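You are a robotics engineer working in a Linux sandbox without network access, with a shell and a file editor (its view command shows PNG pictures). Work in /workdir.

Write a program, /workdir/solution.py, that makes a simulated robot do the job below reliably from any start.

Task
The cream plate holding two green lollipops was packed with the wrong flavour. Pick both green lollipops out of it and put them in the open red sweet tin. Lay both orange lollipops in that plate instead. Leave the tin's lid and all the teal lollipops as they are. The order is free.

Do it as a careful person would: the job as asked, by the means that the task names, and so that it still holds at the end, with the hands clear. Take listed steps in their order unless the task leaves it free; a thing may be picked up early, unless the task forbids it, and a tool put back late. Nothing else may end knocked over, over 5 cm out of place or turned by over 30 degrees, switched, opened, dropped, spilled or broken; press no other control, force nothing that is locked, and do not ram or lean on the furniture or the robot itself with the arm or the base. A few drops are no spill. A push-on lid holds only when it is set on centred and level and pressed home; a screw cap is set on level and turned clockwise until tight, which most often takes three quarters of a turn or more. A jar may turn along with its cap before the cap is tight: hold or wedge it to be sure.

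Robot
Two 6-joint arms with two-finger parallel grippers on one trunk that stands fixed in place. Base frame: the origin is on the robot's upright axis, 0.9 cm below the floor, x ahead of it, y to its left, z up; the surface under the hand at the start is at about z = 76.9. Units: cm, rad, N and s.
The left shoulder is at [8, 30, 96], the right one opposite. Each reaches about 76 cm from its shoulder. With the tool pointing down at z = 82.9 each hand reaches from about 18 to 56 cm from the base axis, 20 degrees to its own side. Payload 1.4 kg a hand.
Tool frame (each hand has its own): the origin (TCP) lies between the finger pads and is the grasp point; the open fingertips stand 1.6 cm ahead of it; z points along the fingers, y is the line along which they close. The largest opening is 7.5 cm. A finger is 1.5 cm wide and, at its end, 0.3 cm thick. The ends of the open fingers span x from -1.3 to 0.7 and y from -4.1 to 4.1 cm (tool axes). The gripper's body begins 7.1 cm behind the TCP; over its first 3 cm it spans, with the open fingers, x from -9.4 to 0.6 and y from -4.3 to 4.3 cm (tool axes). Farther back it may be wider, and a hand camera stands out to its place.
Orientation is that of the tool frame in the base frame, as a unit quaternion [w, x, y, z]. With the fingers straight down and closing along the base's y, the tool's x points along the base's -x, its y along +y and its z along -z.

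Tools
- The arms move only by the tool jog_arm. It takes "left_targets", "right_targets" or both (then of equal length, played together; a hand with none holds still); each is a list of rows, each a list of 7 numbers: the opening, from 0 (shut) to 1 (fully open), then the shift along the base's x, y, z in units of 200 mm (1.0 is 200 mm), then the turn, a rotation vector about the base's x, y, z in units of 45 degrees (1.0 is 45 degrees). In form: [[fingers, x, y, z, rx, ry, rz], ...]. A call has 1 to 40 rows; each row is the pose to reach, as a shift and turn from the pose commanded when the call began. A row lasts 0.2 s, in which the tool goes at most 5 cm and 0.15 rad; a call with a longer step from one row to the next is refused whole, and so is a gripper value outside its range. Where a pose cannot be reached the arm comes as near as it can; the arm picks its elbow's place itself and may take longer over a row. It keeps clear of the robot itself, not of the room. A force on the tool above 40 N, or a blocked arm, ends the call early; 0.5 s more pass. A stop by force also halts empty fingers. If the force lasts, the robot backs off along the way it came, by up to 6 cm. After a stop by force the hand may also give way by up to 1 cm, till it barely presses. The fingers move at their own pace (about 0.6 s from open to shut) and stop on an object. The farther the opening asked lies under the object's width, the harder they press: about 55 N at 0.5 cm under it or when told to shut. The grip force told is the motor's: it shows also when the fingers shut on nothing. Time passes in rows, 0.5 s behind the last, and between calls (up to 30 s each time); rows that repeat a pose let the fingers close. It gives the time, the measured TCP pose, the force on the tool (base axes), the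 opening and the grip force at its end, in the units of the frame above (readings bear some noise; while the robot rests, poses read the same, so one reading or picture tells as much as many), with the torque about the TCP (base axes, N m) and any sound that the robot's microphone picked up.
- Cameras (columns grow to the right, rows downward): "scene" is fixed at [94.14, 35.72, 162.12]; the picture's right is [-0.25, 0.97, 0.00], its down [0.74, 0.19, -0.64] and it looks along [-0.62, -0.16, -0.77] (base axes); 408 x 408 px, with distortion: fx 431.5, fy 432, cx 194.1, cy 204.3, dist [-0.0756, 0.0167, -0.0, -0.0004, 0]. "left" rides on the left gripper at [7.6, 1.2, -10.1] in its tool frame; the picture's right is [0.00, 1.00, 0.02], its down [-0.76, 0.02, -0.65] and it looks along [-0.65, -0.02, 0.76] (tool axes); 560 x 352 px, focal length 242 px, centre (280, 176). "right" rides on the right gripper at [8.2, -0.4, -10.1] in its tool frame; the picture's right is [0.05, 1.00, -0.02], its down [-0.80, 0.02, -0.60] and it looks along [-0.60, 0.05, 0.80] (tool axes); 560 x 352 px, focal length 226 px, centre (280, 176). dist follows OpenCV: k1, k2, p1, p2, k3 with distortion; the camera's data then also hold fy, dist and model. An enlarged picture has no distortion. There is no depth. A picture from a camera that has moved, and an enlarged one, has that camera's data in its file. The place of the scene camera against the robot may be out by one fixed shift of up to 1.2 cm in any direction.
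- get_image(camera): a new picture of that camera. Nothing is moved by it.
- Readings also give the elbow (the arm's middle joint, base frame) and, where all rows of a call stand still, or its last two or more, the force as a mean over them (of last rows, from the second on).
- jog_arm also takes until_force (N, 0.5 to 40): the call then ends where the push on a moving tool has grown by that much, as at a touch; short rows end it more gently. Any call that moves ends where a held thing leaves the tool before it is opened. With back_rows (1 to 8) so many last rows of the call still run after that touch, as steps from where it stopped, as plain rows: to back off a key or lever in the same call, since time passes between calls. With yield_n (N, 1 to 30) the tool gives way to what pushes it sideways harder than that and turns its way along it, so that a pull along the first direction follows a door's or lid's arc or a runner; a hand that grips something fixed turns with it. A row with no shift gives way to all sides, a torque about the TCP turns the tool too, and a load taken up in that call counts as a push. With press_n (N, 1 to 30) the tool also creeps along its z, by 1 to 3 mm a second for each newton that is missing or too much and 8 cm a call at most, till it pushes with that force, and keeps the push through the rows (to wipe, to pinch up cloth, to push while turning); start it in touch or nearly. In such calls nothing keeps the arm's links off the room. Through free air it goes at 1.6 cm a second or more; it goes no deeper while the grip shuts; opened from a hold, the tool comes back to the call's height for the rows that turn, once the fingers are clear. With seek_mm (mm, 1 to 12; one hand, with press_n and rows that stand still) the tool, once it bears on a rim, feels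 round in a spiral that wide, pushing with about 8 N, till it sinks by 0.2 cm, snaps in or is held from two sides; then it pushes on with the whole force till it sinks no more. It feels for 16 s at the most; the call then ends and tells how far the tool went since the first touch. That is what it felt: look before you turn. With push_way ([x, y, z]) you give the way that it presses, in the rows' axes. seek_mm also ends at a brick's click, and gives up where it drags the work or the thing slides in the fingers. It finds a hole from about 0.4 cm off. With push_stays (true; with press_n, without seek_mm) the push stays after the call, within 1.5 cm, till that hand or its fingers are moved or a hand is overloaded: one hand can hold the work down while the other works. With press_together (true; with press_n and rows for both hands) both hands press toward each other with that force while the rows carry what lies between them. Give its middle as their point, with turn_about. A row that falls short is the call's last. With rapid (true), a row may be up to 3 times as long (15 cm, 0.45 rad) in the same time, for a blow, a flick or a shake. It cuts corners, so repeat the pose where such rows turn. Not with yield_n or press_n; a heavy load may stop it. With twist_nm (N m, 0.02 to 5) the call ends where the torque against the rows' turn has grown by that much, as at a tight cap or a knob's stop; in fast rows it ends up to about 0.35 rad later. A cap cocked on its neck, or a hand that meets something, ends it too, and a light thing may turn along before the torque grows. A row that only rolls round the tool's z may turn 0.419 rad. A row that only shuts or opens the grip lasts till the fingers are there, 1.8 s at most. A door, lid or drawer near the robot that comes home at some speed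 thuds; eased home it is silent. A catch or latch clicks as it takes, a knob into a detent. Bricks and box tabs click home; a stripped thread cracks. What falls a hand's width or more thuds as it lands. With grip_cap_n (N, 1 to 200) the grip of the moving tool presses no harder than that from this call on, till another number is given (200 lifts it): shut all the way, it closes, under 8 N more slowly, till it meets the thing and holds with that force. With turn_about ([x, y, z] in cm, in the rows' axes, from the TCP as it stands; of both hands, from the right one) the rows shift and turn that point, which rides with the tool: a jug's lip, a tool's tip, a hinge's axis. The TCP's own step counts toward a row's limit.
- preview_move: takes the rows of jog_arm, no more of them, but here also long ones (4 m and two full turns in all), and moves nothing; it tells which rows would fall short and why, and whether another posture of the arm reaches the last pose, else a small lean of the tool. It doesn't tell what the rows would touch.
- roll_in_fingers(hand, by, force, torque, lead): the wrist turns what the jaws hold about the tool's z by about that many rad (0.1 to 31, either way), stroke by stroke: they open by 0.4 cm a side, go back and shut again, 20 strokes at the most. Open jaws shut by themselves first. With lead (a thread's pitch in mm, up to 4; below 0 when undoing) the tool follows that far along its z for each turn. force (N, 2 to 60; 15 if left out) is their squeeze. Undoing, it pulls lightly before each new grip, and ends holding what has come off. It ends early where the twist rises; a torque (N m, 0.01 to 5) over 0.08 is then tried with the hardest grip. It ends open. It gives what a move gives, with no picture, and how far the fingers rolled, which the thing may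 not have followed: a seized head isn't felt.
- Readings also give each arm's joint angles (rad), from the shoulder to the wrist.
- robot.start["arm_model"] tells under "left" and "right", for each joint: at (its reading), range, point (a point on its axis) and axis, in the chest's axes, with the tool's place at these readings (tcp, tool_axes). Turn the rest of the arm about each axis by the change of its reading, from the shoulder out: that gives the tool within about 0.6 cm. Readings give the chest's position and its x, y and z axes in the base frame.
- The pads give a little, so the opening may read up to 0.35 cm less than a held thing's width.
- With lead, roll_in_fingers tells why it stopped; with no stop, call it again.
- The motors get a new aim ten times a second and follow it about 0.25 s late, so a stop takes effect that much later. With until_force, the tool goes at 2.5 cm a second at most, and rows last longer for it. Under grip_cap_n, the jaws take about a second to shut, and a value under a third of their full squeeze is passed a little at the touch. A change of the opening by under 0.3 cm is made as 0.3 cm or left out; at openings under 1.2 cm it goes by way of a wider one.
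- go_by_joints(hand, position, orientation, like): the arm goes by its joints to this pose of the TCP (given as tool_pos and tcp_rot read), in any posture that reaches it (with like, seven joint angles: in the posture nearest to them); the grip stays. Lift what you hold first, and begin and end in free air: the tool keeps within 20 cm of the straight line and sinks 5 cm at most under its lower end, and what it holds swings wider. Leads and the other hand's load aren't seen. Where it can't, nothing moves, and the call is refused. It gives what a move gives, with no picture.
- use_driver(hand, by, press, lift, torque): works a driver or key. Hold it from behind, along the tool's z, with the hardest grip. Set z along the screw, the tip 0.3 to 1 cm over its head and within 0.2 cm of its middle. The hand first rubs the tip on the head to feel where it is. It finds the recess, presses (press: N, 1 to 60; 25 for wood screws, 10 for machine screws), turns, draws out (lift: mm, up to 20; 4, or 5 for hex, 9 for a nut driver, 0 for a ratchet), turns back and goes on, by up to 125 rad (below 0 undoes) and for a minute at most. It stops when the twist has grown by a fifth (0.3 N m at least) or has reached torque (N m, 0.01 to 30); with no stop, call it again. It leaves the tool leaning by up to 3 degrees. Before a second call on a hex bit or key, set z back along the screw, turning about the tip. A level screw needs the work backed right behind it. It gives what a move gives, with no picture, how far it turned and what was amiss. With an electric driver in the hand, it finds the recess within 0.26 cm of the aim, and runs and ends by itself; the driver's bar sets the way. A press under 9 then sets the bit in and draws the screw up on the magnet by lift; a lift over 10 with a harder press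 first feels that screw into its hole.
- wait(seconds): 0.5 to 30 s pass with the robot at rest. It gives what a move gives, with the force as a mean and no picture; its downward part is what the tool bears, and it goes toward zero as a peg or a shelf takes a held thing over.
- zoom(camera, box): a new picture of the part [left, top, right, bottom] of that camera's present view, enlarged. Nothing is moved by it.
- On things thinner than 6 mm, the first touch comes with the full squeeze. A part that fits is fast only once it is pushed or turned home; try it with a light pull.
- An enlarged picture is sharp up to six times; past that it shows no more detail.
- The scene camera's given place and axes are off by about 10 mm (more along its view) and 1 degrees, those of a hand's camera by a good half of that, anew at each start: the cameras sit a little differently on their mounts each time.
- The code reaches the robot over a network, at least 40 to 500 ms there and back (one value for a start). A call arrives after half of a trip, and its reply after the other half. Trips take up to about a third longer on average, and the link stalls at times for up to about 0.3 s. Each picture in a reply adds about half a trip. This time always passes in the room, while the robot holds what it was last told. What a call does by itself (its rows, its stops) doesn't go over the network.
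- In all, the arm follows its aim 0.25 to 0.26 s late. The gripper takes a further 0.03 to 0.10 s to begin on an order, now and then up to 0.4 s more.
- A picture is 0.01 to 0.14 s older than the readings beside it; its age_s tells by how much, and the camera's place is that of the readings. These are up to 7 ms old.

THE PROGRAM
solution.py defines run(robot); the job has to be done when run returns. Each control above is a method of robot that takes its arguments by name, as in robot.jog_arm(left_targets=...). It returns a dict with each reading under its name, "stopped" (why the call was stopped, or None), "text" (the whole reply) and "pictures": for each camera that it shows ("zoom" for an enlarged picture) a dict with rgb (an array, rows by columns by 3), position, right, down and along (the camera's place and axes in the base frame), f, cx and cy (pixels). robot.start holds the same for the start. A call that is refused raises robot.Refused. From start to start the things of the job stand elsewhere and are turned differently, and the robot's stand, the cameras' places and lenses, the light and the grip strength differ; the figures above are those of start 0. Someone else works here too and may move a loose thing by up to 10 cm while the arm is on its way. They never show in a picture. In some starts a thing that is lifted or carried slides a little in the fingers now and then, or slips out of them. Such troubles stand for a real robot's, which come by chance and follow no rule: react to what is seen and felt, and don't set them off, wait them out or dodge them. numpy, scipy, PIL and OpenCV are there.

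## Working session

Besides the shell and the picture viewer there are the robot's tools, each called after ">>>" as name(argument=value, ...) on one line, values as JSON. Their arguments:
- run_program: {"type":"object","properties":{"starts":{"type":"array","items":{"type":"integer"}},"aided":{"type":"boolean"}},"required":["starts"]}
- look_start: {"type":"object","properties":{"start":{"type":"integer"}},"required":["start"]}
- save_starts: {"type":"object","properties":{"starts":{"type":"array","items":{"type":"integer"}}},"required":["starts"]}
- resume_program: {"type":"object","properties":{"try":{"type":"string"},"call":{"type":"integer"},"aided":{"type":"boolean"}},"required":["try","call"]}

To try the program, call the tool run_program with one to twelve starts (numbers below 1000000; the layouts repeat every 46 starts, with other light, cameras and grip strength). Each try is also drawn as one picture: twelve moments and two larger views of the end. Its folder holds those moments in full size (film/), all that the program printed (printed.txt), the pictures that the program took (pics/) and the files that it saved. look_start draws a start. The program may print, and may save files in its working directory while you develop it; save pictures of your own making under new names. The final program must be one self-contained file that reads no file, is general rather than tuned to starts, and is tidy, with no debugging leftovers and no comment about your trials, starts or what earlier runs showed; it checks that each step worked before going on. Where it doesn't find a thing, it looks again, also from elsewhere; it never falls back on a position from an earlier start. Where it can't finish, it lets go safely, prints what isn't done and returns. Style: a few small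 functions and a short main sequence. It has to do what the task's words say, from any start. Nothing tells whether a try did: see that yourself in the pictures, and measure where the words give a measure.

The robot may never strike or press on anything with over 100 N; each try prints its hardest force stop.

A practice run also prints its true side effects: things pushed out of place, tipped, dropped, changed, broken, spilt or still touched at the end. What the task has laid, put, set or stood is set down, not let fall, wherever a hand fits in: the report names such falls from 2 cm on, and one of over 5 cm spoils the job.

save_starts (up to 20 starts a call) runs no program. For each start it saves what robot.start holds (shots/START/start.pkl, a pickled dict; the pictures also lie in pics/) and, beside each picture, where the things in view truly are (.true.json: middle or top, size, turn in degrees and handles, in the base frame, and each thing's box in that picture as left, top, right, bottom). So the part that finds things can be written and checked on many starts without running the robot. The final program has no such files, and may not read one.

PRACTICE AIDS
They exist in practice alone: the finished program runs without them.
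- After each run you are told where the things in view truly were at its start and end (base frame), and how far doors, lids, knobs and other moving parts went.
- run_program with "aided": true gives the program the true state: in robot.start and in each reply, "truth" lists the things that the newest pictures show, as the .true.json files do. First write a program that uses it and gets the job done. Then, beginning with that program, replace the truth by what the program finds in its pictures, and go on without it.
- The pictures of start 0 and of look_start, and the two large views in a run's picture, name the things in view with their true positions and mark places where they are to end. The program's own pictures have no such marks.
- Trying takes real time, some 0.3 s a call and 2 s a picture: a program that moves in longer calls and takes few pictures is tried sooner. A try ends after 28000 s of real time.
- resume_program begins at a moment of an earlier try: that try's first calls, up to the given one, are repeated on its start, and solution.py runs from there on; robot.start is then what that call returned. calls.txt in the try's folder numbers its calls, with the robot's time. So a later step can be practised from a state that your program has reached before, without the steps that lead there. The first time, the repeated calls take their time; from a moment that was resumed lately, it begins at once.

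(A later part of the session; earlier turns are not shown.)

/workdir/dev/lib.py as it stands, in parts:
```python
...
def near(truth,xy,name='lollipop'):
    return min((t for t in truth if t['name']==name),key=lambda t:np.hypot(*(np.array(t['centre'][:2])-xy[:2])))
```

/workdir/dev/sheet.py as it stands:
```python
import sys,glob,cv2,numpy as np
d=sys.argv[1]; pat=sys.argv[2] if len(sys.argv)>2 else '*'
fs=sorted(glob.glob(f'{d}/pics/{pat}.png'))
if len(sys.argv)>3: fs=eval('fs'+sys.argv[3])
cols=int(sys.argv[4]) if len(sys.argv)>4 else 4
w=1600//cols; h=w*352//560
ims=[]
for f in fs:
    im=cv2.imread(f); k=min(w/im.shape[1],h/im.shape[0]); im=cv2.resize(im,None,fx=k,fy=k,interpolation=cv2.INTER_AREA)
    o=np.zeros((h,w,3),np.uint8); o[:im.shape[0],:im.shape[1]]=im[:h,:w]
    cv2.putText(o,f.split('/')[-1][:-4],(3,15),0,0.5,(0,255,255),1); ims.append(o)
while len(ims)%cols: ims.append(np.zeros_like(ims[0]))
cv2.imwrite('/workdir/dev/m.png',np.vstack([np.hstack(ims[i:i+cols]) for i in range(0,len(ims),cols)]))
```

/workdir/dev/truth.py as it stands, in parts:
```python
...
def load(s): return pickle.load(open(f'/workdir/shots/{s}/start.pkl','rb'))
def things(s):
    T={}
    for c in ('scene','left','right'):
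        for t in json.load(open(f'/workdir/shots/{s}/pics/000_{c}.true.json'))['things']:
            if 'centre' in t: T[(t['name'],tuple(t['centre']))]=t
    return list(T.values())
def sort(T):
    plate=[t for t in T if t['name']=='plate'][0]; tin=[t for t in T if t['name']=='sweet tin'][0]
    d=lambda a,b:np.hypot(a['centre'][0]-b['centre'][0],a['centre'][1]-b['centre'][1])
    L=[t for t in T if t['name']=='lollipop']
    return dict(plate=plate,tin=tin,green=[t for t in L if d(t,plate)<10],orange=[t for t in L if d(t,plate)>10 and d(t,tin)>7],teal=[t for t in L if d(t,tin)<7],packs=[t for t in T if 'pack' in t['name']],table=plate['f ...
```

View /workdir/runs/005_start13/film.png

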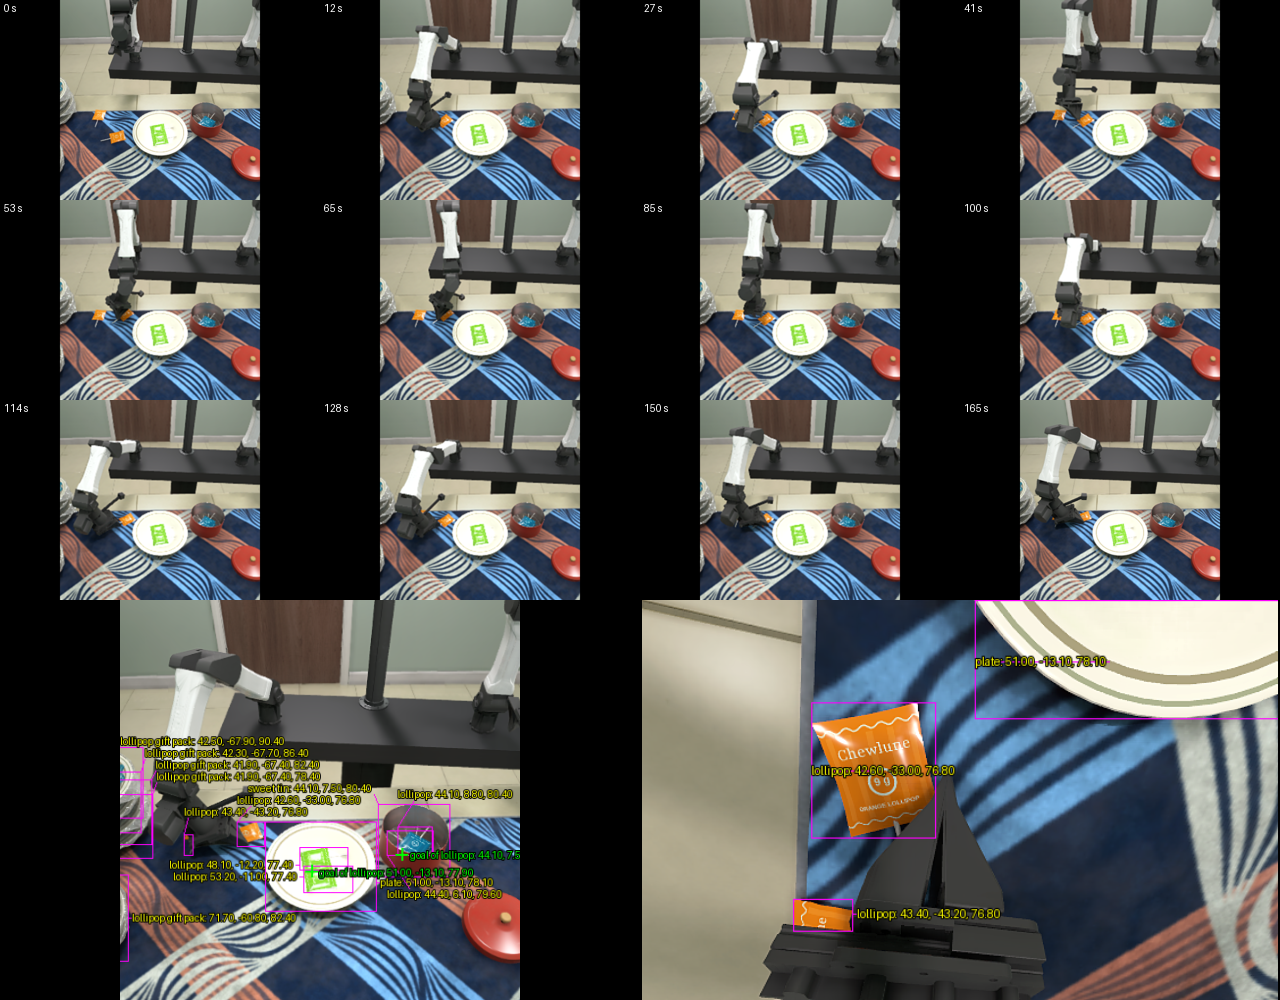

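```bash
cd /workdir; python3 - <<'E'
import pickle
L=pickle.load(open('runs/005_start13/log.pkl','rb'))
import collections
for i,(a,r) in enumerate(L):
    ex=[l for l in a['text'].split('\n') if not l.startswith(('left','right_','chest','t:','right joints'))]
    if ex or 14<=i<=20: print(i,a['t'],a['right_tool_pos'],a['right_joint angles'],ex)
E
tail -25 runs/005_start13/calls.txt | tr '\n' ';'
```

```text
10 27.2 [47.2, -32.32, 83.15] [-0.021, 1.112, 0.0, 0.78, 1.522, 1.84, 0.77] ['right hand out of reach, approached as far as the arm can: row 13 (row 13: joint 4 at its end (1 is at the shoulder); short by 0.3 cm and 0.07 rad)']
14 37.0 [46.61, -32.53, 81.77] [-0.014, 1.134, 0.0, 0.805, 1.504, 1.864, 0.744] []
15 40.5 [45.38, -32.81, 82.0] [-0.202, 0.307, 0.0, 2.37, -0.246, 1.438, 0.735] []
16 42.6 [45.72, -32.88, 78.7] [-0.22, 0.449, 0.0, 2.421, -0.482, 1.391, 0.74] []
17 44.5 [45.39, -32.73, 81.86] [-0.218, 0.316, 0.0, 2.414, -0.34, 1.393, 0.742] ['stops so far: 1, the hardest at 74 N']
18 47.6 [46.28, -32.09, 82.49] [0.089, 0.394, 0.0, 2.093, 0.164, 2.091, 0.745] ['stops so far: 1, the hardest at 74 N']
19 49.6 [46.52, -32.22, 78.11] [0.096, 0.524, 0.0, 2.129, -0.005, 2.115, 0.735] ['stops so far: 1, the hardest at 74 N']
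20 52.3 [46.12, -32.13, 81.75] [0.094, 0.421, 0.0, 2.086, 0.169, 2.103, 0.747] ['stops so far: 1, the hardest at 74 N']
21 53.4 [45.61, -32.1, 81.88] [0.082, 0.38, 0.0, 2.147, 0.099, 2.054, 0.653] ['stops so far: 1, the hardest at 74 N']
22 57.4 [45.24, -32.15, 81.82] [0.082, 0.374, 0.0, 2.161, 0.094, 2.054, 0.651] ['stops so far: 1, the hardest at 74 N']
23 59.1 [46.05, -31.79, 82.12] [0.147, 0.374, 0.0, 2.251, -0.112, 2.204, 0.665] ['stops so far: 1, the hardest at 74 N']
24 61.2 [46.2, -31.78, 78.0] [0.168, 0.525, 0.0, 2.283, -0.312, 2.258, 0.658] ['stops so far: 1, the hardest at 74 N']
25 63.8 [45.63, -31.77, 81.41] [0.155, 0.389, 0.0, 2.264, -0.127, 2.224, 0.672] ['stops so far: 1, the hardest at 74 N']
26 64.7 [45.59, -32.03, 81.81] [0.14, 0.363, 0.0, 2.293, -0.169, 2.185, 0.623] ['stops so far: 1, the hardest at 74 N']
27 68.3 [45.19, -32.03, 81.41] [0.141, 0.367, 0.0, 2.307, -0.176, 2.189, 0.628] ['stops so far: 1, the hardest at 74 N']
28 71.8 [46.59, -32.36, 82.79] [-0.047, 0.494, 0.0, 1.829, 0.466, 1.634, 0.134] ['stops so far: 1, the hardest at 74 N']
29 73.9 [47.69, -32.42, 78.1] [-0.047, 0.606, 0.0, 1.876, 0.276, 1.632, 0.134] ['stops so far: 1, the hardest at 74 N']
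30 76.5 [46.38, -32.4, 81.94] [-0.047, 0.518, 0.0, 1.826, 0.469, 1.634, 0.134] ['stops so far: 1, the hardest at 74 N']
31 78.4 [45.82, -32.58, 82.29] [-0.037, 0.52, 0.0, 1.801, 0.56, 1.791, 0.627] ['stops so far: 1, the hardest at 74 N']
32 82.5 [45.78, -32.71, 82.0] [-0.037, 0.525, 0.0, 1.806, 0.552, 1.798, 0.628] ['stops so far: 1, the hardest at 74 N']
33 85.1 [44.96, -32.59, 82.26] [-0.063, 0.466, 0.0, 1.895, 0.447, 1.557, -0.089] ['stops so far: 1, the hardest at 74 N']
34 87.2 [45.62, -32.62, 78.47] [-0.063, 0.548, 0.0, 1.95, 0.279, 1.555, -0.089] ['stops so far: 1, the hardest at 74 N']
35 89.8 [44.74, -32.39, 82.0] [-0.061, 0.461, 0.0, 1.915, 0.431, 1.548, -0.094] ['stops so far: 1, the hardest at 74 N']
36 95.8 [46.15, -32.01, 82.75] [-0.019, 0.99, 0.0, 1.011, 1.506, 1.899, 1.604] ['stops so far: 1, the hardest at 74 N']
37 97.8 [46.38, -31.94, 78.47] [-0.019, 1.051, 0.0, 1.068, 1.384, 1.901, 1.606] ['stops so far: 1, the hardest at 74 N']
38 100.5 [45.82, -32.0, 81.98] [-0.019, 1.011, 0.0, 1.011, 1.51, 1.902, 1.609] ['stops so far: 1, the hardest at 74 N']
39 103.4 [45.41, -32.4, 82.45] [-0.162, 0.672, 0.0, 1.555, 0.941, 1.578, 1.197] ['stops so far: 1, the hardest at 74 N']
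40 105.5 [45.72, -32.5, 78.3] [-0.166, 0.738, 0.0, 1.623, 0.782, 1.571, 1.192] ['stops so far: 1, the hardest at 74 N']
41 108.9 [45.32, -32.4, 82.16] [-0.168, 0.679, 0.0, 1.559, 0.934, 1.564, 1.189] ['stops so far: 1, the hardest at 74 N']
42 111.6 [45.97, -32.87, 83.12] [-0.222, 1.023, 0.0, 1.0, 1.391, 1.368, 0.656] ['stops so far: 1, the hardest at 74 N']
43 113.6 [46.0, -32.91, 78.08] [-0.225, 1.098, 0.0, 1.063, 1.253, 1.361, 0.654] ['stops so far: 1, the hardest at 74 N']
44 117.1 [45.84, -32.71, 82.12] [-0.223, 1.063, 0.0, 0.977, 1.403, 1.354, 0.651] ['stops so far: 1, the hardest at 74 N']
45 118.4 [46.8, -33.11, 82.98] [-0.197, 1.14, 0.0, 0.778, 1.517, 1.403, 0.517] ['stops so far: 1, the hardest at 74 N']
46 122.4 [46.31, -33.12, 81.84] [-0.197, 1.171, 0.0, 0.778, 1.52, 1.405, 0.511] ['stops so far: 1, the hardest at 74 N']
47 123.5 [46.29, -33.01, 82.0] [-0.178, 1.168, 0.0, 0.77, 1.531, 1.456, 0.541] ['right hand out of reach, approached as far as the arm can: row 2 (row 2: joint 4 at its end (1 is at the shoulder); short by 0.2 cm and 0.087 rad)', 'stops so far: 1, the hardest at 74 N']
48 125.5 [46.59, -32.99, 78.13] [-0.176, 1.199, 0.0, 0.852, 1.391, 1.454, 0.543] ['stops so far: 1, the hardest at 74 N']
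49 129.0 [46.16, -32.8, 81.73] [-0.175, 1.166, 0.0, 0.785, 1.52, 1.454, 0.546] ['stops so far: 1, the hardest at 74 N']
50 129.9 [46.38, -32.93, 82.21] [-0.168, 1.166, 0.0, 0.759, 1.532, 1.468, 0.513] ['stops so far: 1, the hardest at 74 N']
51 134.3 [46.13, -32.89, 81.66] [-0.166, 1.18, 0.0, 0.761, 1.534, 1.471, 0.511] ['stops so far: 1, the hardest at 74 N']
144 134.3 s jog_arm;145 134.4 s get_image;146 135.2 s jog_arm;147 136.2 s jog_arm;148 138.2 s jog_arm;149 140.8 s jog_arm;150 141.8 s jog_arm;151 142.5 s jog_arm;152 144.9 s jog_arm;153 145.9 s jog_arm;154 146.7 s jog_arm;155 148.8 s jog_arm;156 149.8 s jog_arm;157 150.6 s jog_arm;158 152.8 s jog_arm;159 153.7 s jog_arm;160 154.5 s jog_arm;161 156.5 s jog_arm;162 157.5 s jog_arm;163 158.2 s jog_arm;164 160.2 s jog_arm;165 161.2 s jog_arm;166 162.0 s jog_arm;167 163.7 s jog_arm;168 164.5 s jog_arm;
```

```bash
cd /workdir; cat > dev/core.py <<'E'
import numpy as np
import cv2
from scipy.spatial.transform import Rotation

UP = np.array([0.0, 0.0, 1.0])
DOWN = np.diag([-1.0, 1.0, -1.0])
UPPER, FORE, WRIST = 26.4, 25.2, 7.4
WRIST_POINT = np.array([-4.4, 0.0, -16.63])
TIP = np.array([0.1, 0.0, 1.6])
SHOULDER = {"left": np.array([6.0, 30.0, 96.0]), "right": np.array([6.0, -30.0, 96.0])}
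GRIP_AT = 2.5

def turn(order, *angles):
    a = np.stack(np.broadcast_arrays(*angles), -1).astype(float)
    return Rotation.from_euler(order, a.reshape(-1, len(order))).as_matrix().reshape(a.shape[:-1] + (3, 3))

def heading(yaw):
    return np.stack([np.cos(yaw), np.sin(yaw), np.zeros_like(yaw)], -1)

def hand_rotation(yaw, tilt, side):
    return turn("ZXY", yaw, side, -tilt) @ DOWN

def posture(hand, tip, R):
    """Swing, pitch, side and roll angle, and wrist radius, of the arm that puts its fingertips there."""
    w = tip + R @ (WRIST_POINT - TIP) - SHOULDER[hand]
    swing = np.arctan2(w[..., 1], w[..., 0])
    M = turn("Z", -swing) @ R @ DOWN
    pitch = np.arctan2(M[..., 0, 2], M[..., 2, 2])
    side = np.arcsin(np.clip(-M[..., 1, 2], -1, 1))
    roll = np.arctan2(M[..., 1, 0], M[..., 1, 1])
    return np.stack([swing, pitch, side, roll, np.hypot(w[..., 0], w[..., 1])], -1)

def farthest(tip_z, R, pitch):
    """Largest wrist radius that the elbow and the wrist's pitch joint allow."""
    h = tip_z + (R @ (WRIST_POINT - TIP))[..., 2] - 96.0 + WRIST * np.cos(pitch)
    stretched = np.sqrt(np.maximum(51.0 ** 2 - h ** 2, 0))
    rise = np.minimum(0.15 - pitch, np.arcsin(np.clip(h / 51.0, -1, 1)))
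    bent = np.sqrt(np.maximum(UPPER ** 2 - (h - FORE * np.sin(rise)) ** 2, 0)) + FORE * np.cos(rise)
    return 2.0 - WRIST * np.sin(pitch) + np.minimum(stretched, bent)

def spare_reach(hand, tip, R):
    q = posture(hand, tip, R)
    spare = farthest(tip[..., 2], R, q[..., 1]) - q[..., 4]
    return np.where((np.abs(q[..., 3]) < 1.98) & (q[..., 4] > 17), spare, -99.0)

class Arm:
    def __init__(self, robot, hand):
        self.robot, self.hand, self.gap = robot, hand, 7.5
        self.read(robot.start)
        self.aim, self.aim_R = self.tip, self.R

    def read(self, reply):
        self.reply = reply
        w, x, y, z = reply[self.hand + "_tcp_rot"]
        self.R = Rotation.from_quat([x, y, z, w]).as_matrix()
        self.tip = np.array(reply[self.hand + "_tool_pos"]) + self.R @ TIP
        self.opening = reply[self.hand + "_opening"]
        self.push = reply.get(self.hand + "_mean force", reply[self.hand + "_wrist_force"])[2]

    def play(self, tips, Rs, **options):
        start = self.aim - self.aim_R @ TIP
        rows = [[self.gap / 7.5, *((p - R @ TIP - start) / 20).tolist(),
                 *(Rotation.from_matrix(R @ self.aim_R.T).as_rotvec() / (np.pi / 4)).tolist()] for p, R in zip(tips, Rs)]
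        reply = self.robot.jog_arm(**{self.hand + "_targets": rows}, **options)
        self.read(reply)
        done = not reply["stopped"] and "out of reach" not in reply["text"]
        if not done: print('   NOT DONE', [l for l in reply['text'].split('\n') if not l.startswith(('left_','right_','chest','t:','right joints','left joints'))])
        self.aim, self.aim_R = (tips[-1], Rs[-1]) if done else (self.tip, self.R)
        return done

    def move(self, tip, R=None, step=3.5, **options):
        R = self.aim_R if R is None else R
        a, b = posture(self.hand, self.aim, self.aim_R), posture(self.hand, tip, R)
        far = np.linalg.norm(tip - self.aim) + 5 * np.abs(b - a)[1:4].sum()
        n = int(np.ceil(max(far / step, np.abs(b - a)[:4].sum() / 0.13, 1)))
        t = np.arange(1, n + 1) / n
        swing, pitch, side, roll, radius = (a + np.outer(t, b - a)).T
        Rs = turn("ZYX", swing, pitch, side) @ turn("Z", roll) @ DOWN
        z = self.aim[2] + t * (tip[2] - self.aim[2])
        radius = np.minimum(radius, farthest(z, Rs, pitch))
        tips = SHOULDER[self.hand] + radius[:, None] * heading(swing) - Rs @ (WRIST_POINT - TIP)
        tips[:, 2] = z
        k = 40 if step < 1 else 20
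        return all(self.play(tips[i:i + k], Rs[i:i + k], **options) for i in range(0, n, k))

    def grip(self, gap):
        self.gap = gap
        self.play([self.aim] * 2, [self.aim_R] * 2)

HULL = np.array([(8.3, 0, -10.2, 2.6), (4, 0, -11, 1.5)]
                + [(x, y, -7.1, 0.8) for x in (-9.4, -4.4, 0.6) for y in (-4.5, 0, 4.5)]
                + [(x * s, y * (1.2 + 2.2 * s), 1.6 - 8.7 * s, 0.6 * s) for x in (-8, 0.7) for y in (-1, 1) for s in (0.35, 0.55, 0.75)])

def clearance(world, tip, R):
    p = tip[..., None, :] + np.einsum("...ij,kj->...ki", R, HULL[:, :3] - TIP)
    z = p[..., 2] - world["table"]
    r = np.linalg.norm(p[..., :2] - world["plate"][:2], axis=-1)
    plate = np.maximum(r - 12, z - np.interp(r, [5.5, 12], [0.4, 3.4]))
    r = np.linalg.norm(p[..., :2] - world["tin"][:2], axis=-1)
    tin = np.maximum(np.abs(r - 7.2), z - 8)
    return (np.minimum(z, np.minimum(plate, tin)) - HULL[:, 3]).min(-1)

def pose_cost(world, hand, tip, R, lift):
    spare = np.minimum(spare_reach(hand, tip, R), spare_reach(hand, tip + lift * UP, R))
    room = clearance(world, tip, R)
    return (np.maximum(0, 2.5 - spare) ** 2 * 0.15 + np.maximum(0, 1.5 - room) ** 2 * 1.5
            + 100 * (spare < 0) + 100 * (room < -0.3))

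LEANS = np.radians([(flip, tilt, side) for flip in (0, 180) for tilt in (0, 10, 20, 25, 30, 35, 40) for side in range(-30, 31, 10)])

def plan_place(world, hand, lean, spots, lift):
    """spots: rows x, y, z of the grip point, yaw, cost"""
    slack = np.radians([(0, t, s) for t in (-12, 0, 12) for s in (-15, 0, 15)])
    a = lean + slack
    R = hand_rotation(spots[:, 3, None] + a[:, 0], a[:, 1], a[:, 2])
    tip = np.broadcast_to(spots[:, None, :3], R.shape[:-1])
    cost = pose_cost(world, hand, tip, R, lift) + spots[:, 4, None] + (slack[:, 1] / 0.17) ** 2 + (slack[:, 2] / 0.25) ** 2
    i, j = np.unravel_index(cost.argmin(), cost.shape)
    return cost[i, j], spots[i], R[i, j]

def plan_pick(world, hands, lolly, spots, lift):
    tip = lolly[:3] + GRIP_AT * heading(lolly[3]) - 0.4 * UP
    R = hand_rotation(lolly[3] + LEANS[:, 0], LEANS[:, 1], LEANS[:, 2])
    best = (100, None, None, None)
    for hand in hands:
        cost = pose_cost(world, hand, np.broadcast_to(tip, R.shape[:-1]), R, 2) + (LEANS[:, 1] / 0.55) ** 2 + (LEANS[:, 2] / 0.4) ** 2
        for i in np.argsort(cost)[:40]:
            if cost[i] < best[0]:
                total = cost[i] + plan_place(world, hand, LEANS[i], spots, lift)[0]
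                if total < best[0]:
                    best = (total, hand, LEANS[i], R[i])
    return best

def tin_spots(world, height):
    yaw = np.radians(np.arange(0, 360, 10.0))
    tips = world["tin"] * [1, 1, 0] + (world["table"] + height) * UP + (GRIP_AT + 0.37) * heading(yaw)
    return np.column_stack([tips, yaw, 1.0 * (1 - np.cos(yaw - world["pile_yaw"]))])

def plate_spots(world, others):
    x, y, yaw = [g.ravel() for g in np.meshgrid([0.5, 1.5], [-3, 0, 3], np.radians(np.arange(0, 360, 15.0)))]
    mid = world["plate"] * [1, 1, 0] + (world["table"] + 0.5) * UP + x[:, None] * heading(yaw) + y[:, None] * heading(yaw + np.pi / 2)
    cost = np.zeros(len(yaw)) if len(others) else 2.0 * (y == 0)
    for o in others:
        for s, r in ((-2.25, 3.1), (2.0, 1.5), (4.5, 0.8)):
            for t, q in ((-2.25, 3.1), (2.0, 0.5), (4.5, 0.5)):
                d = np.linalg.norm((mid + s * heading(yaw) - o[:3] - t * heading(o[3]))[:, :2], axis=1)
                cost += 0.6 * np.maximum(0, r + q - d) ** 2
    return np.column_stack([mid + GRIP_AT * heading(yaw), yaw, cost])
E
cat > dev/plantest.py <<'E'
from core import *; from truth import *; import time
for s in range(36):
    S=sort(things(s)); W=dict(table=S['table'],plate=np.array(S['plate']['centre']),tin=np.array(S['tin']['centre']),pile_yaw=np.pi); out=[]; t0=time.time(); others=[]
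    for k,t in enumerate(S['green']+S['orange']):
        L=np.array(t['centre']+[np.radians(t['yaw'])])
        spots,lift=(tin_spots(W,4.4+0.8*k),5.5) if k<2 else (plate_spots(W,others),2)
        c,h,lean,R=plan_pick(W,('left','right'),L,spots,lift)
        if h is None: out.append('NONE'); continue
        c2,sp,R2=plan_place(W,h,lean,spots,lift)
        if k>=2: others.append(np.r_[sp[:3]-GRIP_AT*heading(sp[3]),sp[3]])
        out.append('%s %3d/%2d/%3d c%.1f+%.1f y%3d'%(h[0],*np.degrees(lean).round(),c-c2,c2,np.degrees(sp[3])))
    print(s,' | '.join(out),'%.1fs'%(time.time()-t0))
E
cd dev; python3 plantest.py
```

```text
0 l 180/ 0/  0 c0.0+0.0 y180 | l 180/ 0/  0 c0.0+0.0 y180 | l   0/20/  0 c0.4+0.0 y  0 | l 180/10/ 10 c0.3+0.0 y135 0.1s
1 l 180/ 0/ 10 c0.2+0.0 y170 | l 180/ 0/ 20 c1.0+0.0 y170 | r   0/10/ 20 c0.9+0.6 y300 | r 180/30/-20 c1.7+0.0 y255 0.2s
2 r   0/10/  0 c0.1+0.3 y150 | r   0/10/-10 c0.3+0.3 y150 | r   0/10/  0 c0.1+0.0 y  0 | r   0/ 0/  0 c0.0+0.0 y135 0.1s
3 l   0/35/-20 c6.0+2.7 y 80 | l   0/35/-30 c6.8+3.0 y 70 | r   0/ 0/ 10 c0.2+0.0 y270 | r   0/25/-20 c1.4+0.5 y 90 0.2s
4 l 180/ 0/  0 c0.0+0.0 y180 | l 180/ 0/  0 c0.0+0.0 y180 | r   0/ 0/  0 c0.0+0.0 y285 | r   0/25/-10 c1.0+0.0 y 59 0.0s
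5 r   0/10/-10 c0.3+0.3 y160 | r   0/10/-10 c0.3+0.2 y160 | r   0/ 0/  0 c0.0+0.0 y  0 | r   0/30/  0 c1.0+0.0 y315 0.1s
6 l   0/20/-10 c0.9+0.7 y250 | r   0/20/-20 c1.2+0.2 y150 | r   0/ 0/  0 c0.0+0.0 y105 | r   0/ 0/  0 c0.0+0.0 y270 0.1s
7 l   0/30/-10 c1.4+2.5 y 90 | l   0/30/-20 c1.9+2.5 y 80 | r 180/10/  0 c0.1+0.0 y195 | r 180/ 0/-20 c1.6+0.1 y315 0.1s
8 r 180/20/ 10 c0.6+0.2 y180 | r 180/20/ 10 c0.6+0.2 y190 | r   0/ 0/  0 c0.0+0.0 y270 | r 180/10/  0 c0.1+0.0 y225 0.1s
9 l   0/20/  0 c0.4+0.5 y239 | l   0/20/  0 c0.5+0.5 y239 | r 180/ 0/  0 c0.0+0.0 y270 | r 180/10/  0 c0.1+0.0 y225 0.1s
10 r   0/20/-20 c1.2+0.6 y150 | r   0/20/-20 c1.2+0.1 y150 | r   0/ 0/  0 c0.0+0.0 y270 | r 180/20/  0 c0.4+0.0 y225 0.1s
11 r 180/20/  0 c0.4+0.0 y180 | r 180/10/ 10 c0.3+0.0 y180 | r 180/ 0/  0 c0.0+0.0 y239 | r   0/10/-10 c0.3+0.0 y 90 0.1s
12 l 180/ 0/-10 c0.5+0.0 y180 | l   0/10/ 10 c0.3+0.6 y119 | l 180/10/ 10 c0.3+0.0 y135 | r 180/20/-10 c0.6+0.0 y255 0.1s
13 r 180/ 0/ 10 c0.2+0.4 y140 | r   0/10/-10 c0.3+0.2 y160 | r   0/ 0/  0 c0.0+0.0 y270 | r   0/10/  0 c0.1+0.0 y270 0.1s
14 r 180/30/  0 c0.9+1.0 y220 | l 180/20/-10 c0.6+0.2 y180 | r 180/ 0/  0 c0.0+0.0 y239 | r 180/10/  0 c0.1+0.0 y195 0.1s
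15 l 180/ 0/  0 c0.0+0.0 y180 | l 180/ 0/  0 c0.0+0.0 y180 | r 180/ 0/ 10 c0.2+0.0 y119 | r   0/ 0/ 20 c0.8+0.0 y285 0.1s
16 r   0/20/-20 c1.2+0.8 y140 | r   0/20/-20 c1.2+0.4 y140 | r   0/ 0/  0 c0.0+0.0 y270 | r   0/10/ 10 c0.3+0.0 y270 0.1s
17 l 180/20/  0 c0.4+0.0 y180 | l 180/10/-10 c0.3+0.0 y180 | r   0/10/ 10 c0.3+0.2 y285 | r 180/25/  0 c0.6+0.1 y225 0.1s
18 r 180/35/  0 c1.2+1.7 y220 | l   0/25/ 10 c0.8+0.5 y239 | r 180/ 0/  0 c0.0+0.0 y255 | r   0/20/  0 c0.4+0.0 y 29 0.1s
19 l   0/10/-10 c0.3+0.8 y119 | l   0/20/  0 c0.4+0.8 y100 | l   0/ 0/ 10 c0.2+0.0 y 90 | r   0/20/ 30 c2.2+0.3 y315 0.2s
20 l 180/30/  0 c1.6+0.6 y180 | l 180/30/  0 c0.9+0.6 y180 | r 180/20/ 10 c0.6+0.0 y165 | r   0/20/ 30 c2.4+0.2 y300 0.2s
21 l 180/ 0/  0 c0.0+0.0 y180 | l 180/ 0/  0 c0.0+0.0 y180 | l 180/ 0/  0 c0.0+0.0 y 59 | l 180/ 0/ 20 c1.2+0.0 y195 0.0s
22 l   0/10/  0 c0.1+0.4 y130 | l   0/10/  0 c0.2+0.4 y130 | l   0/10/-10 c0.3+0.0 y  0 | r 180/40/ 10 c2.0+0.0 y210 0.1s
23 r   0/20/-20 c1.2+0.7 y140 | r   0/20/-20 c1.2+0.2 y140 | r   0/ 0/  0 c0.0+0.0 y 90 | r 180/ 0/  0 c0.0+0.0 y225 0.1s
24 l 180/ 0/  0 c0.0+0.0 y180 | l 180/ 0/  0 c0.0+0.0 y180 | l 180/ 0/-10 c0.3+0.0 y150 | r   0/ 0/ 10 c0.2+0.0 y300 0.1s
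25 l   0/25/  0 c0.9+1.2 y100 | l   0/25/-10 c1.1+0.8 y100 | r   0/ 0/-10 c0.2+0.2 y150 | r 180/25/  0 c0.6+0.1 y225 0.1s
26 l 180/ 0/-20 c0.8+0.3 y200 | l 180/ 0/-10 c0.2+0.4 y230 | r   0/ 0/  0 c0.0+0.0 y150 | NONE 0.0s
27 l 180/ 0/  0 c0.0+0.0 y180 | l 180/ 0/  0 c0.0+0.0 y180 | l   0/ 0/  0 c0.0+0.0 y 90 | l   0/35/  0 c1.4+1.5 y255 0.2s
28 l 180/ 0/ 10 c0.8+0.0 y180 | l 180/ 0/ 30 c3.8+0.4 y170 | r 180/30/  0 c0.9+0.1 y225 | r 180/30/-10 c1.1+0.2 y225 0.3s
29 l 180/ 0/  0 c0.0+0.0 y180 | l 180/ 0/  0 c0.0+0.0 y180 | l 180/ 0/  0 c0.1+0.0 y 45 | r   0/30/ 10 c1.1+0.3 y 29 0.2s
30 NONE | NONE | r   0/10/-20 c0.9+0.0 y135 | r   0/35/ 30 c3.7+2.0 y315 0.1s
31 l   0/20/  0 c0.4+0.5 y239 | l   0/20/-10 c0.6+0.5 y239 | r   0/ 0/  0 c0.0+0.0 y285 | r 180/10/  0 c0.1+0.0 y239 0.1s
32 r   0/10/-20 c0.9+2.5 y160 | r   0/20/-30 c2.2+2.7 y150 | r   0/10/-10 c0.3+0.1 y135 | r   0/ 0/ 20 c0.8+0.0 y270 0.1s
33 r 180/ 0/ 20 c0.8+0.5 y140 | r 180/ 0/ 20 c0.8+0.3 y140 | r 180/ 0/ 10 c0.2+0.0 y 90 | r 180/20/-10 c0.6+0.0 y239 0.1s
34 l   0/10/  0 c0.3+0.4 y130 | l   0/20/  0 c0.4+0.5 y119 | l 180/10/  0 c0.1+0.0 y105 | l 180/35/ 10 c1.5+0.0 y239 0.2s
35 r 180/30/  0 c0.9+1.1 y220 | l 180/20/-10 c0.7+0.2 y180 | r   0/ 0/  0 c0.0+0.0 y119 | r 180/ 0/ 10 c0.2+0.0 y255 0.1s
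```

```bash
cd /workdir; cat > solution.py <<'E'
import sys; sys.path.insert(0,'/workdir/dev')
from core import *
from lib import near
D=np.radians
def run(robot):
    A=Arm(robot,'right'); xy=np.array([71.8,-24]); Z=76.0
    def look():
        nonlocal xy
        r=robot.get_image(camera='right'); t=near(r['truth'],xy); xy=np.array(t['centre']); return t
    f=lambda t:f"{t['centre']} y{t['yaw']} t{t['tilt']}"
    def touch(G,depth=1.6,step=0.25,F=3):
        A.move(G+2.5*UP); A.move(G+1.2*UP,step=1); a=(A.tip[2]-A.aim[2],A.push)
        A.move(G-depth*UP,step=step,until_force=F); print('  touch: before lag %.2f F %.1f; after z %.2f F %.1f'%(*a,A.tip[2]-G[2],A.push),A.tip-G)
    A.gap=0
    # plate profile
    A.move(np.array([45,-12,Z+10]),hand_rotation(0.5,0.3,0))
    for r in (5.5,6.5,7.5,8.5,9.5):
        G=np.array([53.3,-1.2,Z+(r-5.5)*0.45+0.4])+r*heading(D(-120)); A.move(G+3*UP); touch(G); print('r',np.hypot(*(A.tip[:2]-[53.3,-1.2])),A.tip[2]-Z); A.move(G+4*UP)
    A.move(np.array([50,-20,Z+10]))
    for ti in (0,30,45,52,60):
        G=np.array([52+ti*0.2,-35,Z]); A.move(G+6*UP,hand_rotation(0,D(ti),0)); print('tilt',ti); touch(G+(ti>45)*UP,depth=2.5); robot.get_image(camera='right'); robot.zoom(camera='scene',box=[0,130,220,350]); A.move(G+6*UP)
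    t=near(robot.start['truth'],xy)
    for ti,si in [(20,40),(10,45)]:
        A.gap=2.6
        for k in range(2):
            yaw=D(t['yaw']); G=np.array(t['centre'])+2.5*heading(yaw); G[2]=Z
            R=hand_rotation(yaw,D(ti),D(si))
            if k==0: A.move(G+6*UP,R); t=look()
        print('==',ti,si,spare_reach('right',G,R),f(t))
        touch(G); A.move(A.aim-0.8*UP); t=look(); print(A.tip-G,A.push,f(t)); A.grip(0); print(A.tip-G,A.push,A.opening); A.move(G+5*UP); t=look(); print('lift',A.opening,f(t))
        touch(G); A.grip(1.5); A.move(G+5*UP); t=look(); print('laid',f(t))
E
```

```text
(no output)
```

>>> run_program(starts=[26], aided=true)

```text
start 26: the program ran to its end; ended at 84 s after 95 calls; force stops 0; side effects: none; picture: runs/006_start26/film.png
truly, at the start (base frame, cm): lollipop middle [55.3, -3.4, 77.1], turned -108.0 degrees; tin top [56.5, 21.3, 76.4], turned -93.0 degrees; lollipop middle [50.4, -1.8, 77.1], turned -107.0 degrees; lollipop middle [46.1, -27.2, 76.4], turned 119.0 degrees; plate middle [53.3, -1.2, 77.7], turned 162.0 degrees; lollipop middle [71.8, -24.0, 76.4], turned -88.0 degrees; sweet tin middle [56.5, 21.3, 80.0], turned -93.0 degrees; lollipop middle [56.8, 22.6, 80.0], turned 137.0 degrees; lollipop middle [56.7, 19.8, 79.2], turned -138.0 degrees; lollipop middle [56.4, 22.0, 78.4], turned 157.0 degrees; lollipop middle [56.3, 20.4, 77.6], turned -158.0 degrees
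truly, at the end (base frame, cm): lollipop middle [55.3, -3.4, 77.1], turned -108.0 degrees; tin top [56.5, 21.3, 76.4], turned -93.0 degrees; lollipop middle [50.4, -1.8, 77.1], turned -107.0 degrees; lollipop middle [46.1, -27.2, 76.4], turned 119.0 degrees; plate middle [53.3, -1.2, 77.7], turned 162.0 degrees; lollipop middle [71.8, -24.0, 76.4], turned -88.0 degrees; lollipop middle [99.8, -12.0, 77.7], turned 93.0 degrees; part-filled clear bag middle [102.5, -11.2, 78.3]; sweet tin middle [56.5, 21.3, 80.0], turned -93.0 degrees; lollipop middle [56.8, 22.6, 80.0], turned 137.0 degrees; lollipop middle [56.7, 19.8, 79.2], turned -138.0 degrees; plate middle [104.8, -10.8, 77.8], turned -93.0 degrees; lollipop middle [56.4, 22.0, 78.4], turned 157.0 degrees; lollipop middle [56.3, 20.4, 77.6], turned -158.0 degrees; gift pack with a toy ring middle [111.8, -35.7, 78.0], turned -133.0 degrees
 lag 0.93 F 1.1; after z 1.76 F -0.9 [0.2  0.03 1.76]
tilt 30
   NOT DONE ["stopped in row 2 (right hand): the force on the tool changed by as much as was asked; the commanded pose now lies on the row's line, as far along as the tool got"]
  touch: before lag 0.92 F 1.0; after z 1.61 F -1.1 [-0.05  0.01  1.61]
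tilt 45
   NOT DONE ["stopped in row 3 (right hand): the force on the tool changed by as much as was asked; the commanded pose now lies on the row's line, as far along as the tool got"]
  touch: before lag 0.95 F 2.8; after z 1.57 F -0.8 [0.23 0.04 1.57]
tilt 52
   NOT DONE ["stopped in row 5 (right hand): the force on the tool changed by as much as was asked; the commanded pose now lies on the row's line, as far along as the tool got"]
  touch: before lag 1.10 F 1.9; after z 1.18 F 0.1 [0.1  0.02 1.18]
tilt 60
   NOT DONE ["stopped in row 3 (right hand): the force on the tool changed by as much as was asked; the commanded pose now lies on the row's line, as far along as the tool got"]
  touch: before lag 0.85 F 1.5; after z 1.57 F -1.2 [ 0.01 -0.02  1.57]
== 20 40 3.591927903992925 [71.8, -24.0, 76.4] y-88.0 t0
   NOT DONE ["stopped in row 1 (right hand): the force on the tool changed by as much as was asked; the commanded pose now lies on the row's line, as far along as the tool got"]
  touch: before lag 1.24 F 1.9; after z 1.99 F -0.5 [-0.28 -0.27  1.99]
[-0.14 -0.33  2.12] 1.4 [71.8, -24.0, 76.4] y-88.0 t0
[-0.03 -0.23  2.22] 1.13 0.0
lift 0.0 [71.8, -24.0, 76.4] y-88.0 t0
   NOT DONE ["stopped in row 2 (right hand): the force on the tool changed by as much as was asked; the commanded pose now lies on the row's line, as far along as the tool got"]
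  touch: before lag 1.35 F 2.0; after z 2.12 F 0.1 [ 0.17 -0.05  2.12]
laid [71.8, -24.0, 76.4] y-88.0 t0
== 10 45 5.4886312990555055 [71.8, -24.0, 76.4] y-88.0 t0
   NOT DONE ["stopped in row 3 (right hand): the force on the tool changed by as much as was asked; the commanded pose now lies on the row's line, as far along as the tool got"]
  touch: before lag 1.10 F 1.7; after z 1.94 F -0.9 [-0.02  0.3   1.94]
[0.13 0.33 2.05] 2.5 [71.8, -24.0, 76.4] y-88.0 t0
[0.14 0.33 2.08] 0.84 0.0
lift 0.0 [71.8, -24.0, 76.4] y-88.0 t0
   NOT DONE ["stopped in row 2 (right hand): the force on the tool changed by as much as was asked; the commanded pose now lies on the row's line, as far along as the tool got"]
  touch: before lag 1.04 F 2.3; after z 1.65 F 0.1 [-0.16  0.15  1.65]
laid [71.8, -24.0, 76.4] y-88.0 t0
```

```bash
cd /workdir; d=$(ls -d runs/*|tail -1); cut -c1-230 $d/printed.txt | sed 's/.*NOT DONE.*stopped in row \([0-9]*\).*by \([0-9.]* N\).*/    stop row \1 \2/' | head -40; python3 dev/sheet.py $d '0*' '[3:]' 4
```

```text
   NOT DONE ["stopped in row 2 (right hand): the force on the tool changed by as much as was asked; the commanded pose now lies on the row's line, as far along as the tool got"]
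  touch: before lag 0.84 F 1.1; after z 1.81 F -1.2 [0.19 0.03 1.81]
r 5.38292719350838 2.2051602316853405
   NOT DONE ["stopped in row 2 (right hand): the force on the tool changed by as much as was asked; the commanded pose now lies on the row's line, as far along as the tool got"]
  touch: before lag 0.66 F 1.4; after z 1.70 F -0.1 [0.04 0.36 1.7 ]
r 6.166862894214796 2.5492520695260623
   NOT DONE ["stopped in row 4 (right hand): the force on the tool changed by as much as was asked; the commanded pose now lies on the row's line, as far along as the tool got"]
  touch: before lag 0.73 F 1.6; after z 1.46 F 0.0 [ 0.28 -0.04  1.46]
r 7.397317901525916 2.7646652370764855
   NOT DONE ["stopped in row 5 (right hand): the force on the tool changed by as much as was asked; the commanded pose now lies on the row's line, as far along as the tool got"]
  touch: before lag 0.80 F 0.6; after z 1.36 F -0.1 [0.   0.04 1.36]
r 8.466763346212101 3.114700049786748
   NOT DONE ["stopped in row 3 (right hand): the force on the tool changed by as much as was asked; the commanded pose now lies on the row's line, as far along as the tool got"]
  touch: before lag 0.58 F 2.2; after z 1.36 F -0.1 [0.1  0.02 1.36]
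r 9.427854059288885 3.5571711935759254
tilt 0
   NOT DONE ["stopped in row 3 (right hand): the force on the tool changed by as much as was asked; the commanded pose now lies on the row's line, as far along as the tool got"]
  touch: before lag 0.93 F 1.1; after z 1.76 F -0.9 [0.2  0.03 1.76]
tilt 30
   NOT DONE ["stopped in row 2 (right hand): the force on the tool changed by as much as was asked; the commanded pose now lies on the row's line, as far along as the tool got"]
  touch: before lag 0.92 F 1.0; after z 1.61 F -1.1 [-0.05  0.01  1.61]
tilt 45
   NOT DONE ["stopped in row 3 (right hand): the force on the tool changed by as much as was asked; the commanded pose now lies on the row's line, as far along as the tool got"]
  touch: before lag 0.95 F 2.8; after z 1.57 F -0.8 [0.23 0.04 1.57]
tilt 52
   NOT DONE ["stopped in row 5 (right hand): the force on the tool changed by as much as was asked; the commanded pose now lies on the row's line, as far along as the tool got"]
  touch: before lag 1.10 F 1.9; after z 1.18 F 0.1 [0.1  0.02 1.18]
tilt 60
   NOT DONE ["stopped in row 3 (right hand): the force on the tool changed by as much as was asked; the commanded pose now lies on the row's line, as far along as the tool got"]
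  touch: before lag 0.85 F 1.5; after z 1.57 F -1.2 [ 0.01 -0.02  1.57]
== 20 40 3.591927903992925 [71.8, -24.0, 76.4] y-88.0 t0
   NOT DONE ["stopped in row 1 (right hand): the force on the tool changed by as much as was asked; the commanded pose now lies on the row's line, as far along as the tool got"]
  touch: before lag 1.24 F 1.9; after z 1.99 F -0.5 [-0.28 -0.27  1.99]
[-0.14 -0.33  2.12] 1.4 [71.8, -24.0, 76.4] y-88.0 t0
[-0.03 -0.23  2.22] 1.13 0.0
lift 0.0 [71.8, -24.0, 76.4] y-88.0 t0
   NOT DONE ["stopped in row 2 (right hand): the force on the tool changed by as much as was asked; the commanded pose now lies on the row's line, as far along as the tool got"]
  touch: before lag 1.35 F 2.0; after z 2.12 F 0.1 [ 0.17 -0.05  2.12]
laid [71.8, -24.0, 76.4] y-88.0 t0
== 10 45 5.4886312990555055 [71.8, -24.0, 76.4] y-88.0 t0
```

```bash
cd /workdir; python3 - <<'E'
s=open('dev/core.py').read()
s=s.replace('''    def grip(self, gap):''','''    def touch_down(self, tip, below=1.5, press=0.55):
        self.move(tip + 1.2 * UP, step=2)
        lag = self.tip - self.aim
        self.trace = [(round(lag[2],2), self.push)]
        aim = tip - lag + 0.9 * UP
        while self.tip[2] > tip[2] - below:
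            if not self.move(aim, step=0.6): return False
            self.trace.append((round(self.tip[2]-tip[2],2), round(self.tip[2] - self.aim[2] - lag[2],2), self.push))
            if self.tip[2] - self.aim[2] - lag[2] > press:
                return True
            aim = aim - 0.4 * UP
        return False

    def grip(self, gap):''')
open('dev/core.py','w').write(s)
s=open('solution.py').read()
a=s.index('    def touch'); b=s.index('    A.gap=0')
s=s[:a]+'''    def touch(G,depth=1.6):
        ok=A.touch_down(G,depth); print('  ',ok,(A.tip-G).round(2),' '.join('/'.join('%.1f'%v for v in t) for t in A.trace))
'''+s[b:].replace('A.move(A.aim-0.8*UP)','A.move(A.aim-0.5*UP)')
open('solution.py','w').write(s)
E
```

```text
(no output)
```

>>> run_program(starts=[26], aided=true)

```text
start 26: the program ran to its end; ended at 123 s after 122 calls; force stops 0; side effects: none; picture: runs/007_start26/film.png
truly, at the start (base frame, cm): lollipop middle [55.3, -3.4, 77.1], turned -108.0 degrees; tin top [56.5, 21.3, 76.4], turned -93.0 degrees; lollipop middle [50.4, -1.8, 77.1], turned -107.0 degrees; lollipop middle [46.1, -27.2, 76.4], turned 119.0 degrees; plate middle [53.3, -1.2, 77.7], turned 162.0 degrees; lollipop middle [71.8, -24.0, 76.4], turned -88.0 degrees; sweet tin middle [56.5, 21.3, 80.0], turned -93.0 degrees; lollipop middle [56.8, 22.6, 80.0], turned 137.0 degrees; lollipop middle [56.7, 19.8, 79.2], turned -138.0 degrees; lollipop middle [56.4, 22.0, 78.4], turned 157.0 degrees; lollipop middle [56.3, 20.4, 77.6], turned -158.0 degrees
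truly, at the end (base frame, cm): lollipop middle [55.2, -3.3, 77.1], turned -106.0 degrees; tin top [56.5, 21.3, 76.4], turned -93.0 degrees; lollipop middle [50.2, -1.8, 77.1], turned -106.0 degrees; lollipop middle [46.1, -27.2, 76.4], turned 119.0 degrees; plate middle [53.2, -1.1, 77.7], turned 164.0 degrees; lollipop middle [81.0, -24.7, 76.4], turned -87.0 degrees; lollipop middle [99.8, -12.0, 77.7], turned 93.0 degrees; part-filled clear bag middle [102.5, -11.2, 78.3]; plate middle [104.8, -10.8, 77.8], turned -93.0 degrees; sweet tin middle [56.5, 21.3, 80.0], turned -93.0 degrees; lollipop middle [56.8, 22.6, 80.0], turned 137.0 degrees; gift pack with a toy ring middle [111.8, -35.7, 78.0], turned -133.0 degrees; lollipop middle [56.7, 19.8, 79.2], turned -138.0 degrees; lollipop middle [56.4, 22.0, 78.4], turned 157.0 degrees; lollipop middle [56.3, 20.4, 77.6], turned -158.0 degrees
   True [0.18 0.09 0.38] 0.8/1.9 0.9/-0.0/2.4 0.5/-0.0/1.9 0.4/0.3/3.4 0.4/0.7/5.2
r 5.333354326524162 0.7800282019177303
   True [0.82 0.47 0.05] 0.6/1.5 1.1/0.2/1.7 0.6/0.1/1.5 0.4/0.3/1.4 0.2/0.5/2.4 0.1/0.8/2.2
r 5.6995254047330395 0.8994945031849966
   True [0.69 0.37 0.39] 0.7/2.0 0.9/-0.0/0.0 0.7/0.2/2.1 0.6/0.5/2.7 0.4/0.7/2.4
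r 6.843539857772846 1.6912369545422763
   True [0.91 0.51 0.49] 0.6/0.9 1.0/0.1/2.5 0.9/0.4/3.0 0.7/0.6/2.4 0.5/0.8/2.9
r 7.622121263778097 2.2412369545422735
   True [-0.08 -0.18  0.69] 0.6/1.3 1.1/0.2/3.8 0.8/0.3/3.1 0.7/0.6/3.9
r 9.69468037441503 2.894906797138006
tilt 0
   True [ 0.09  0.04 -0.02] 0.6/0.9 0.8/-0.1/1.2 0.6/0.1/1.8 0.1/-0.0/1.1 -0.0/0.3/2.7 -0.0/0.7/3.9
tilt 30
   True [ 0.19 -0.06  0.28] 0.7/1.2 0.9/0.0/2.4 0.6/0.1/1.2 0.3/0.2/2.4 0.3/0.6/4.3
tilt 45
   True [0.21 0.01 0.4 ] 0.6/2.3 1.1/0.2/1.4 0.8/0.3/1.9 0.4/0.3/2.8 0.4/0.7/5.1
tilt 52
   True [ 0.26  0.05 -0.52] 0.7/2.3 0.9/-0.0/1.8 0.4/-0.1/2.3 -0.1/-0.2/1.2 -0.4/-0.1/1.1 -0.5/0.2/5.1 -0.6/0.5/5.8 -0.5/1.0/4.7
tilt 60
   True [ 0.1  -0.05  1.  ] 0.7/3.1 1.0/0.1/2.2 1.0/0.5/4.5 1.0/0.9/8.2
== 20 40 -5.445609053333442 [81.0, -24.7, 76.4] y-87.0 t0
   True [-5.04 -0.31  1.32] 1.0/1.3 1.3/0.4/3.2 1.3/0.8/4.5
[-4.91 -0.35  1.29] 4.7 [81.0, -24.7, 76.4] y-87.0 t0
[-4.94 -0.37  1.08] 2.92 0.0
lift 0.0 [81.0, -24.7, 76.4] y-87.0 t0
   True [-5.1  -0.31  0.41] 1.0/1.4 0.5/-0.4/1.4 0.6/0.1/1.0 0.5/0.4/1.9 0.4/0.7/2.9
laid [81.0, -24.7, 76.4] y-87.0 t0
== 10 45 -3.74139454140591 [81.0, -24.7, 76.4] y-87.0 t0
   True [-3.37 -0.02  1.37] 0.7/1.6 1.4/0.5/3.1 1.4/0.9/2.8
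[-3.29 -0.02  1.3 ] 4.6 [81.0, -24.7, 76.4] y-87.0 t0
[-3.29  0.02  1.05] 2.53 0.0
lift 0.0 [81.0, -24.7, 76.4] y-87.0 t0
   True [-3.37  0.01  0.31] 1.0/1.3 1.3/0.4/1.4 0.4/-0.1/0.6 0.3/0.2/1.6 0.3/0.6/4.1
laid [81.0, -24.7, 76.4] y-87.0 t0
```

```bash
cd /workdir; d=$(ls -d runs/*|tail -1); cut -c1-200 $d/printed.txt | head -14; python3 dev/sheet.py $d '*' '[7:15]' 4
```

```text
   True [0.18 0.09 0.38] 0.8/1.9 0.9/-0.0/2.4 0.5/-0.0/1.9 0.4/0.3/3.4 0.4/0.7/5.2
r 5.333354326524162 0.7800282019177303
   True [0.82 0.47 0.05] 0.6/1.5 1.1/0.2/1.7 0.6/0.1/1.5 0.4/0.3/1.4 0.2/0.5/2.4 0.1/0.8/2.2
r 5.6995254047330395 0.8994945031849966
   True [0.69 0.37 0.39] 0.7/2.0 0.9/-0.0/0.0 0.7/0.2/2.1 0.6/0.5/2.7 0.4/0.7/2.4
r 6.843539857772846 1.6912369545422763
   True [0.91 0.51 0.49] 0.6/0.9 1.0/0.1/2.5 0.9/0.4/3.0 0.7/0.6/2.4 0.5/0.8/2.9
r 7.622121263778097 2.2412369545422735
   True [-0.08 -0.18  0.69] 0.6/1.3 1.1/0.2/3.8 0.8/0.3/3.1 0.7/0.6/3.9
r 9.69468037441503 2.894906797138006
tilt 0
   True [ 0.09  0.04 -0.02] 0.6/0.9 0.8/-0.1/1.2 0.6/0.1/1.8 0.1/-0.0/1.1 -0.0/0.3/2.7 -0.0/0.7/3.9
tilt 30
   True [ 0.19 -0.06  0.28] 0.7/1.2 0.9/0.0/2.4 0.6/0.1/1.2 0.3/0.2/2.4 0.3/0.6/4.3
```

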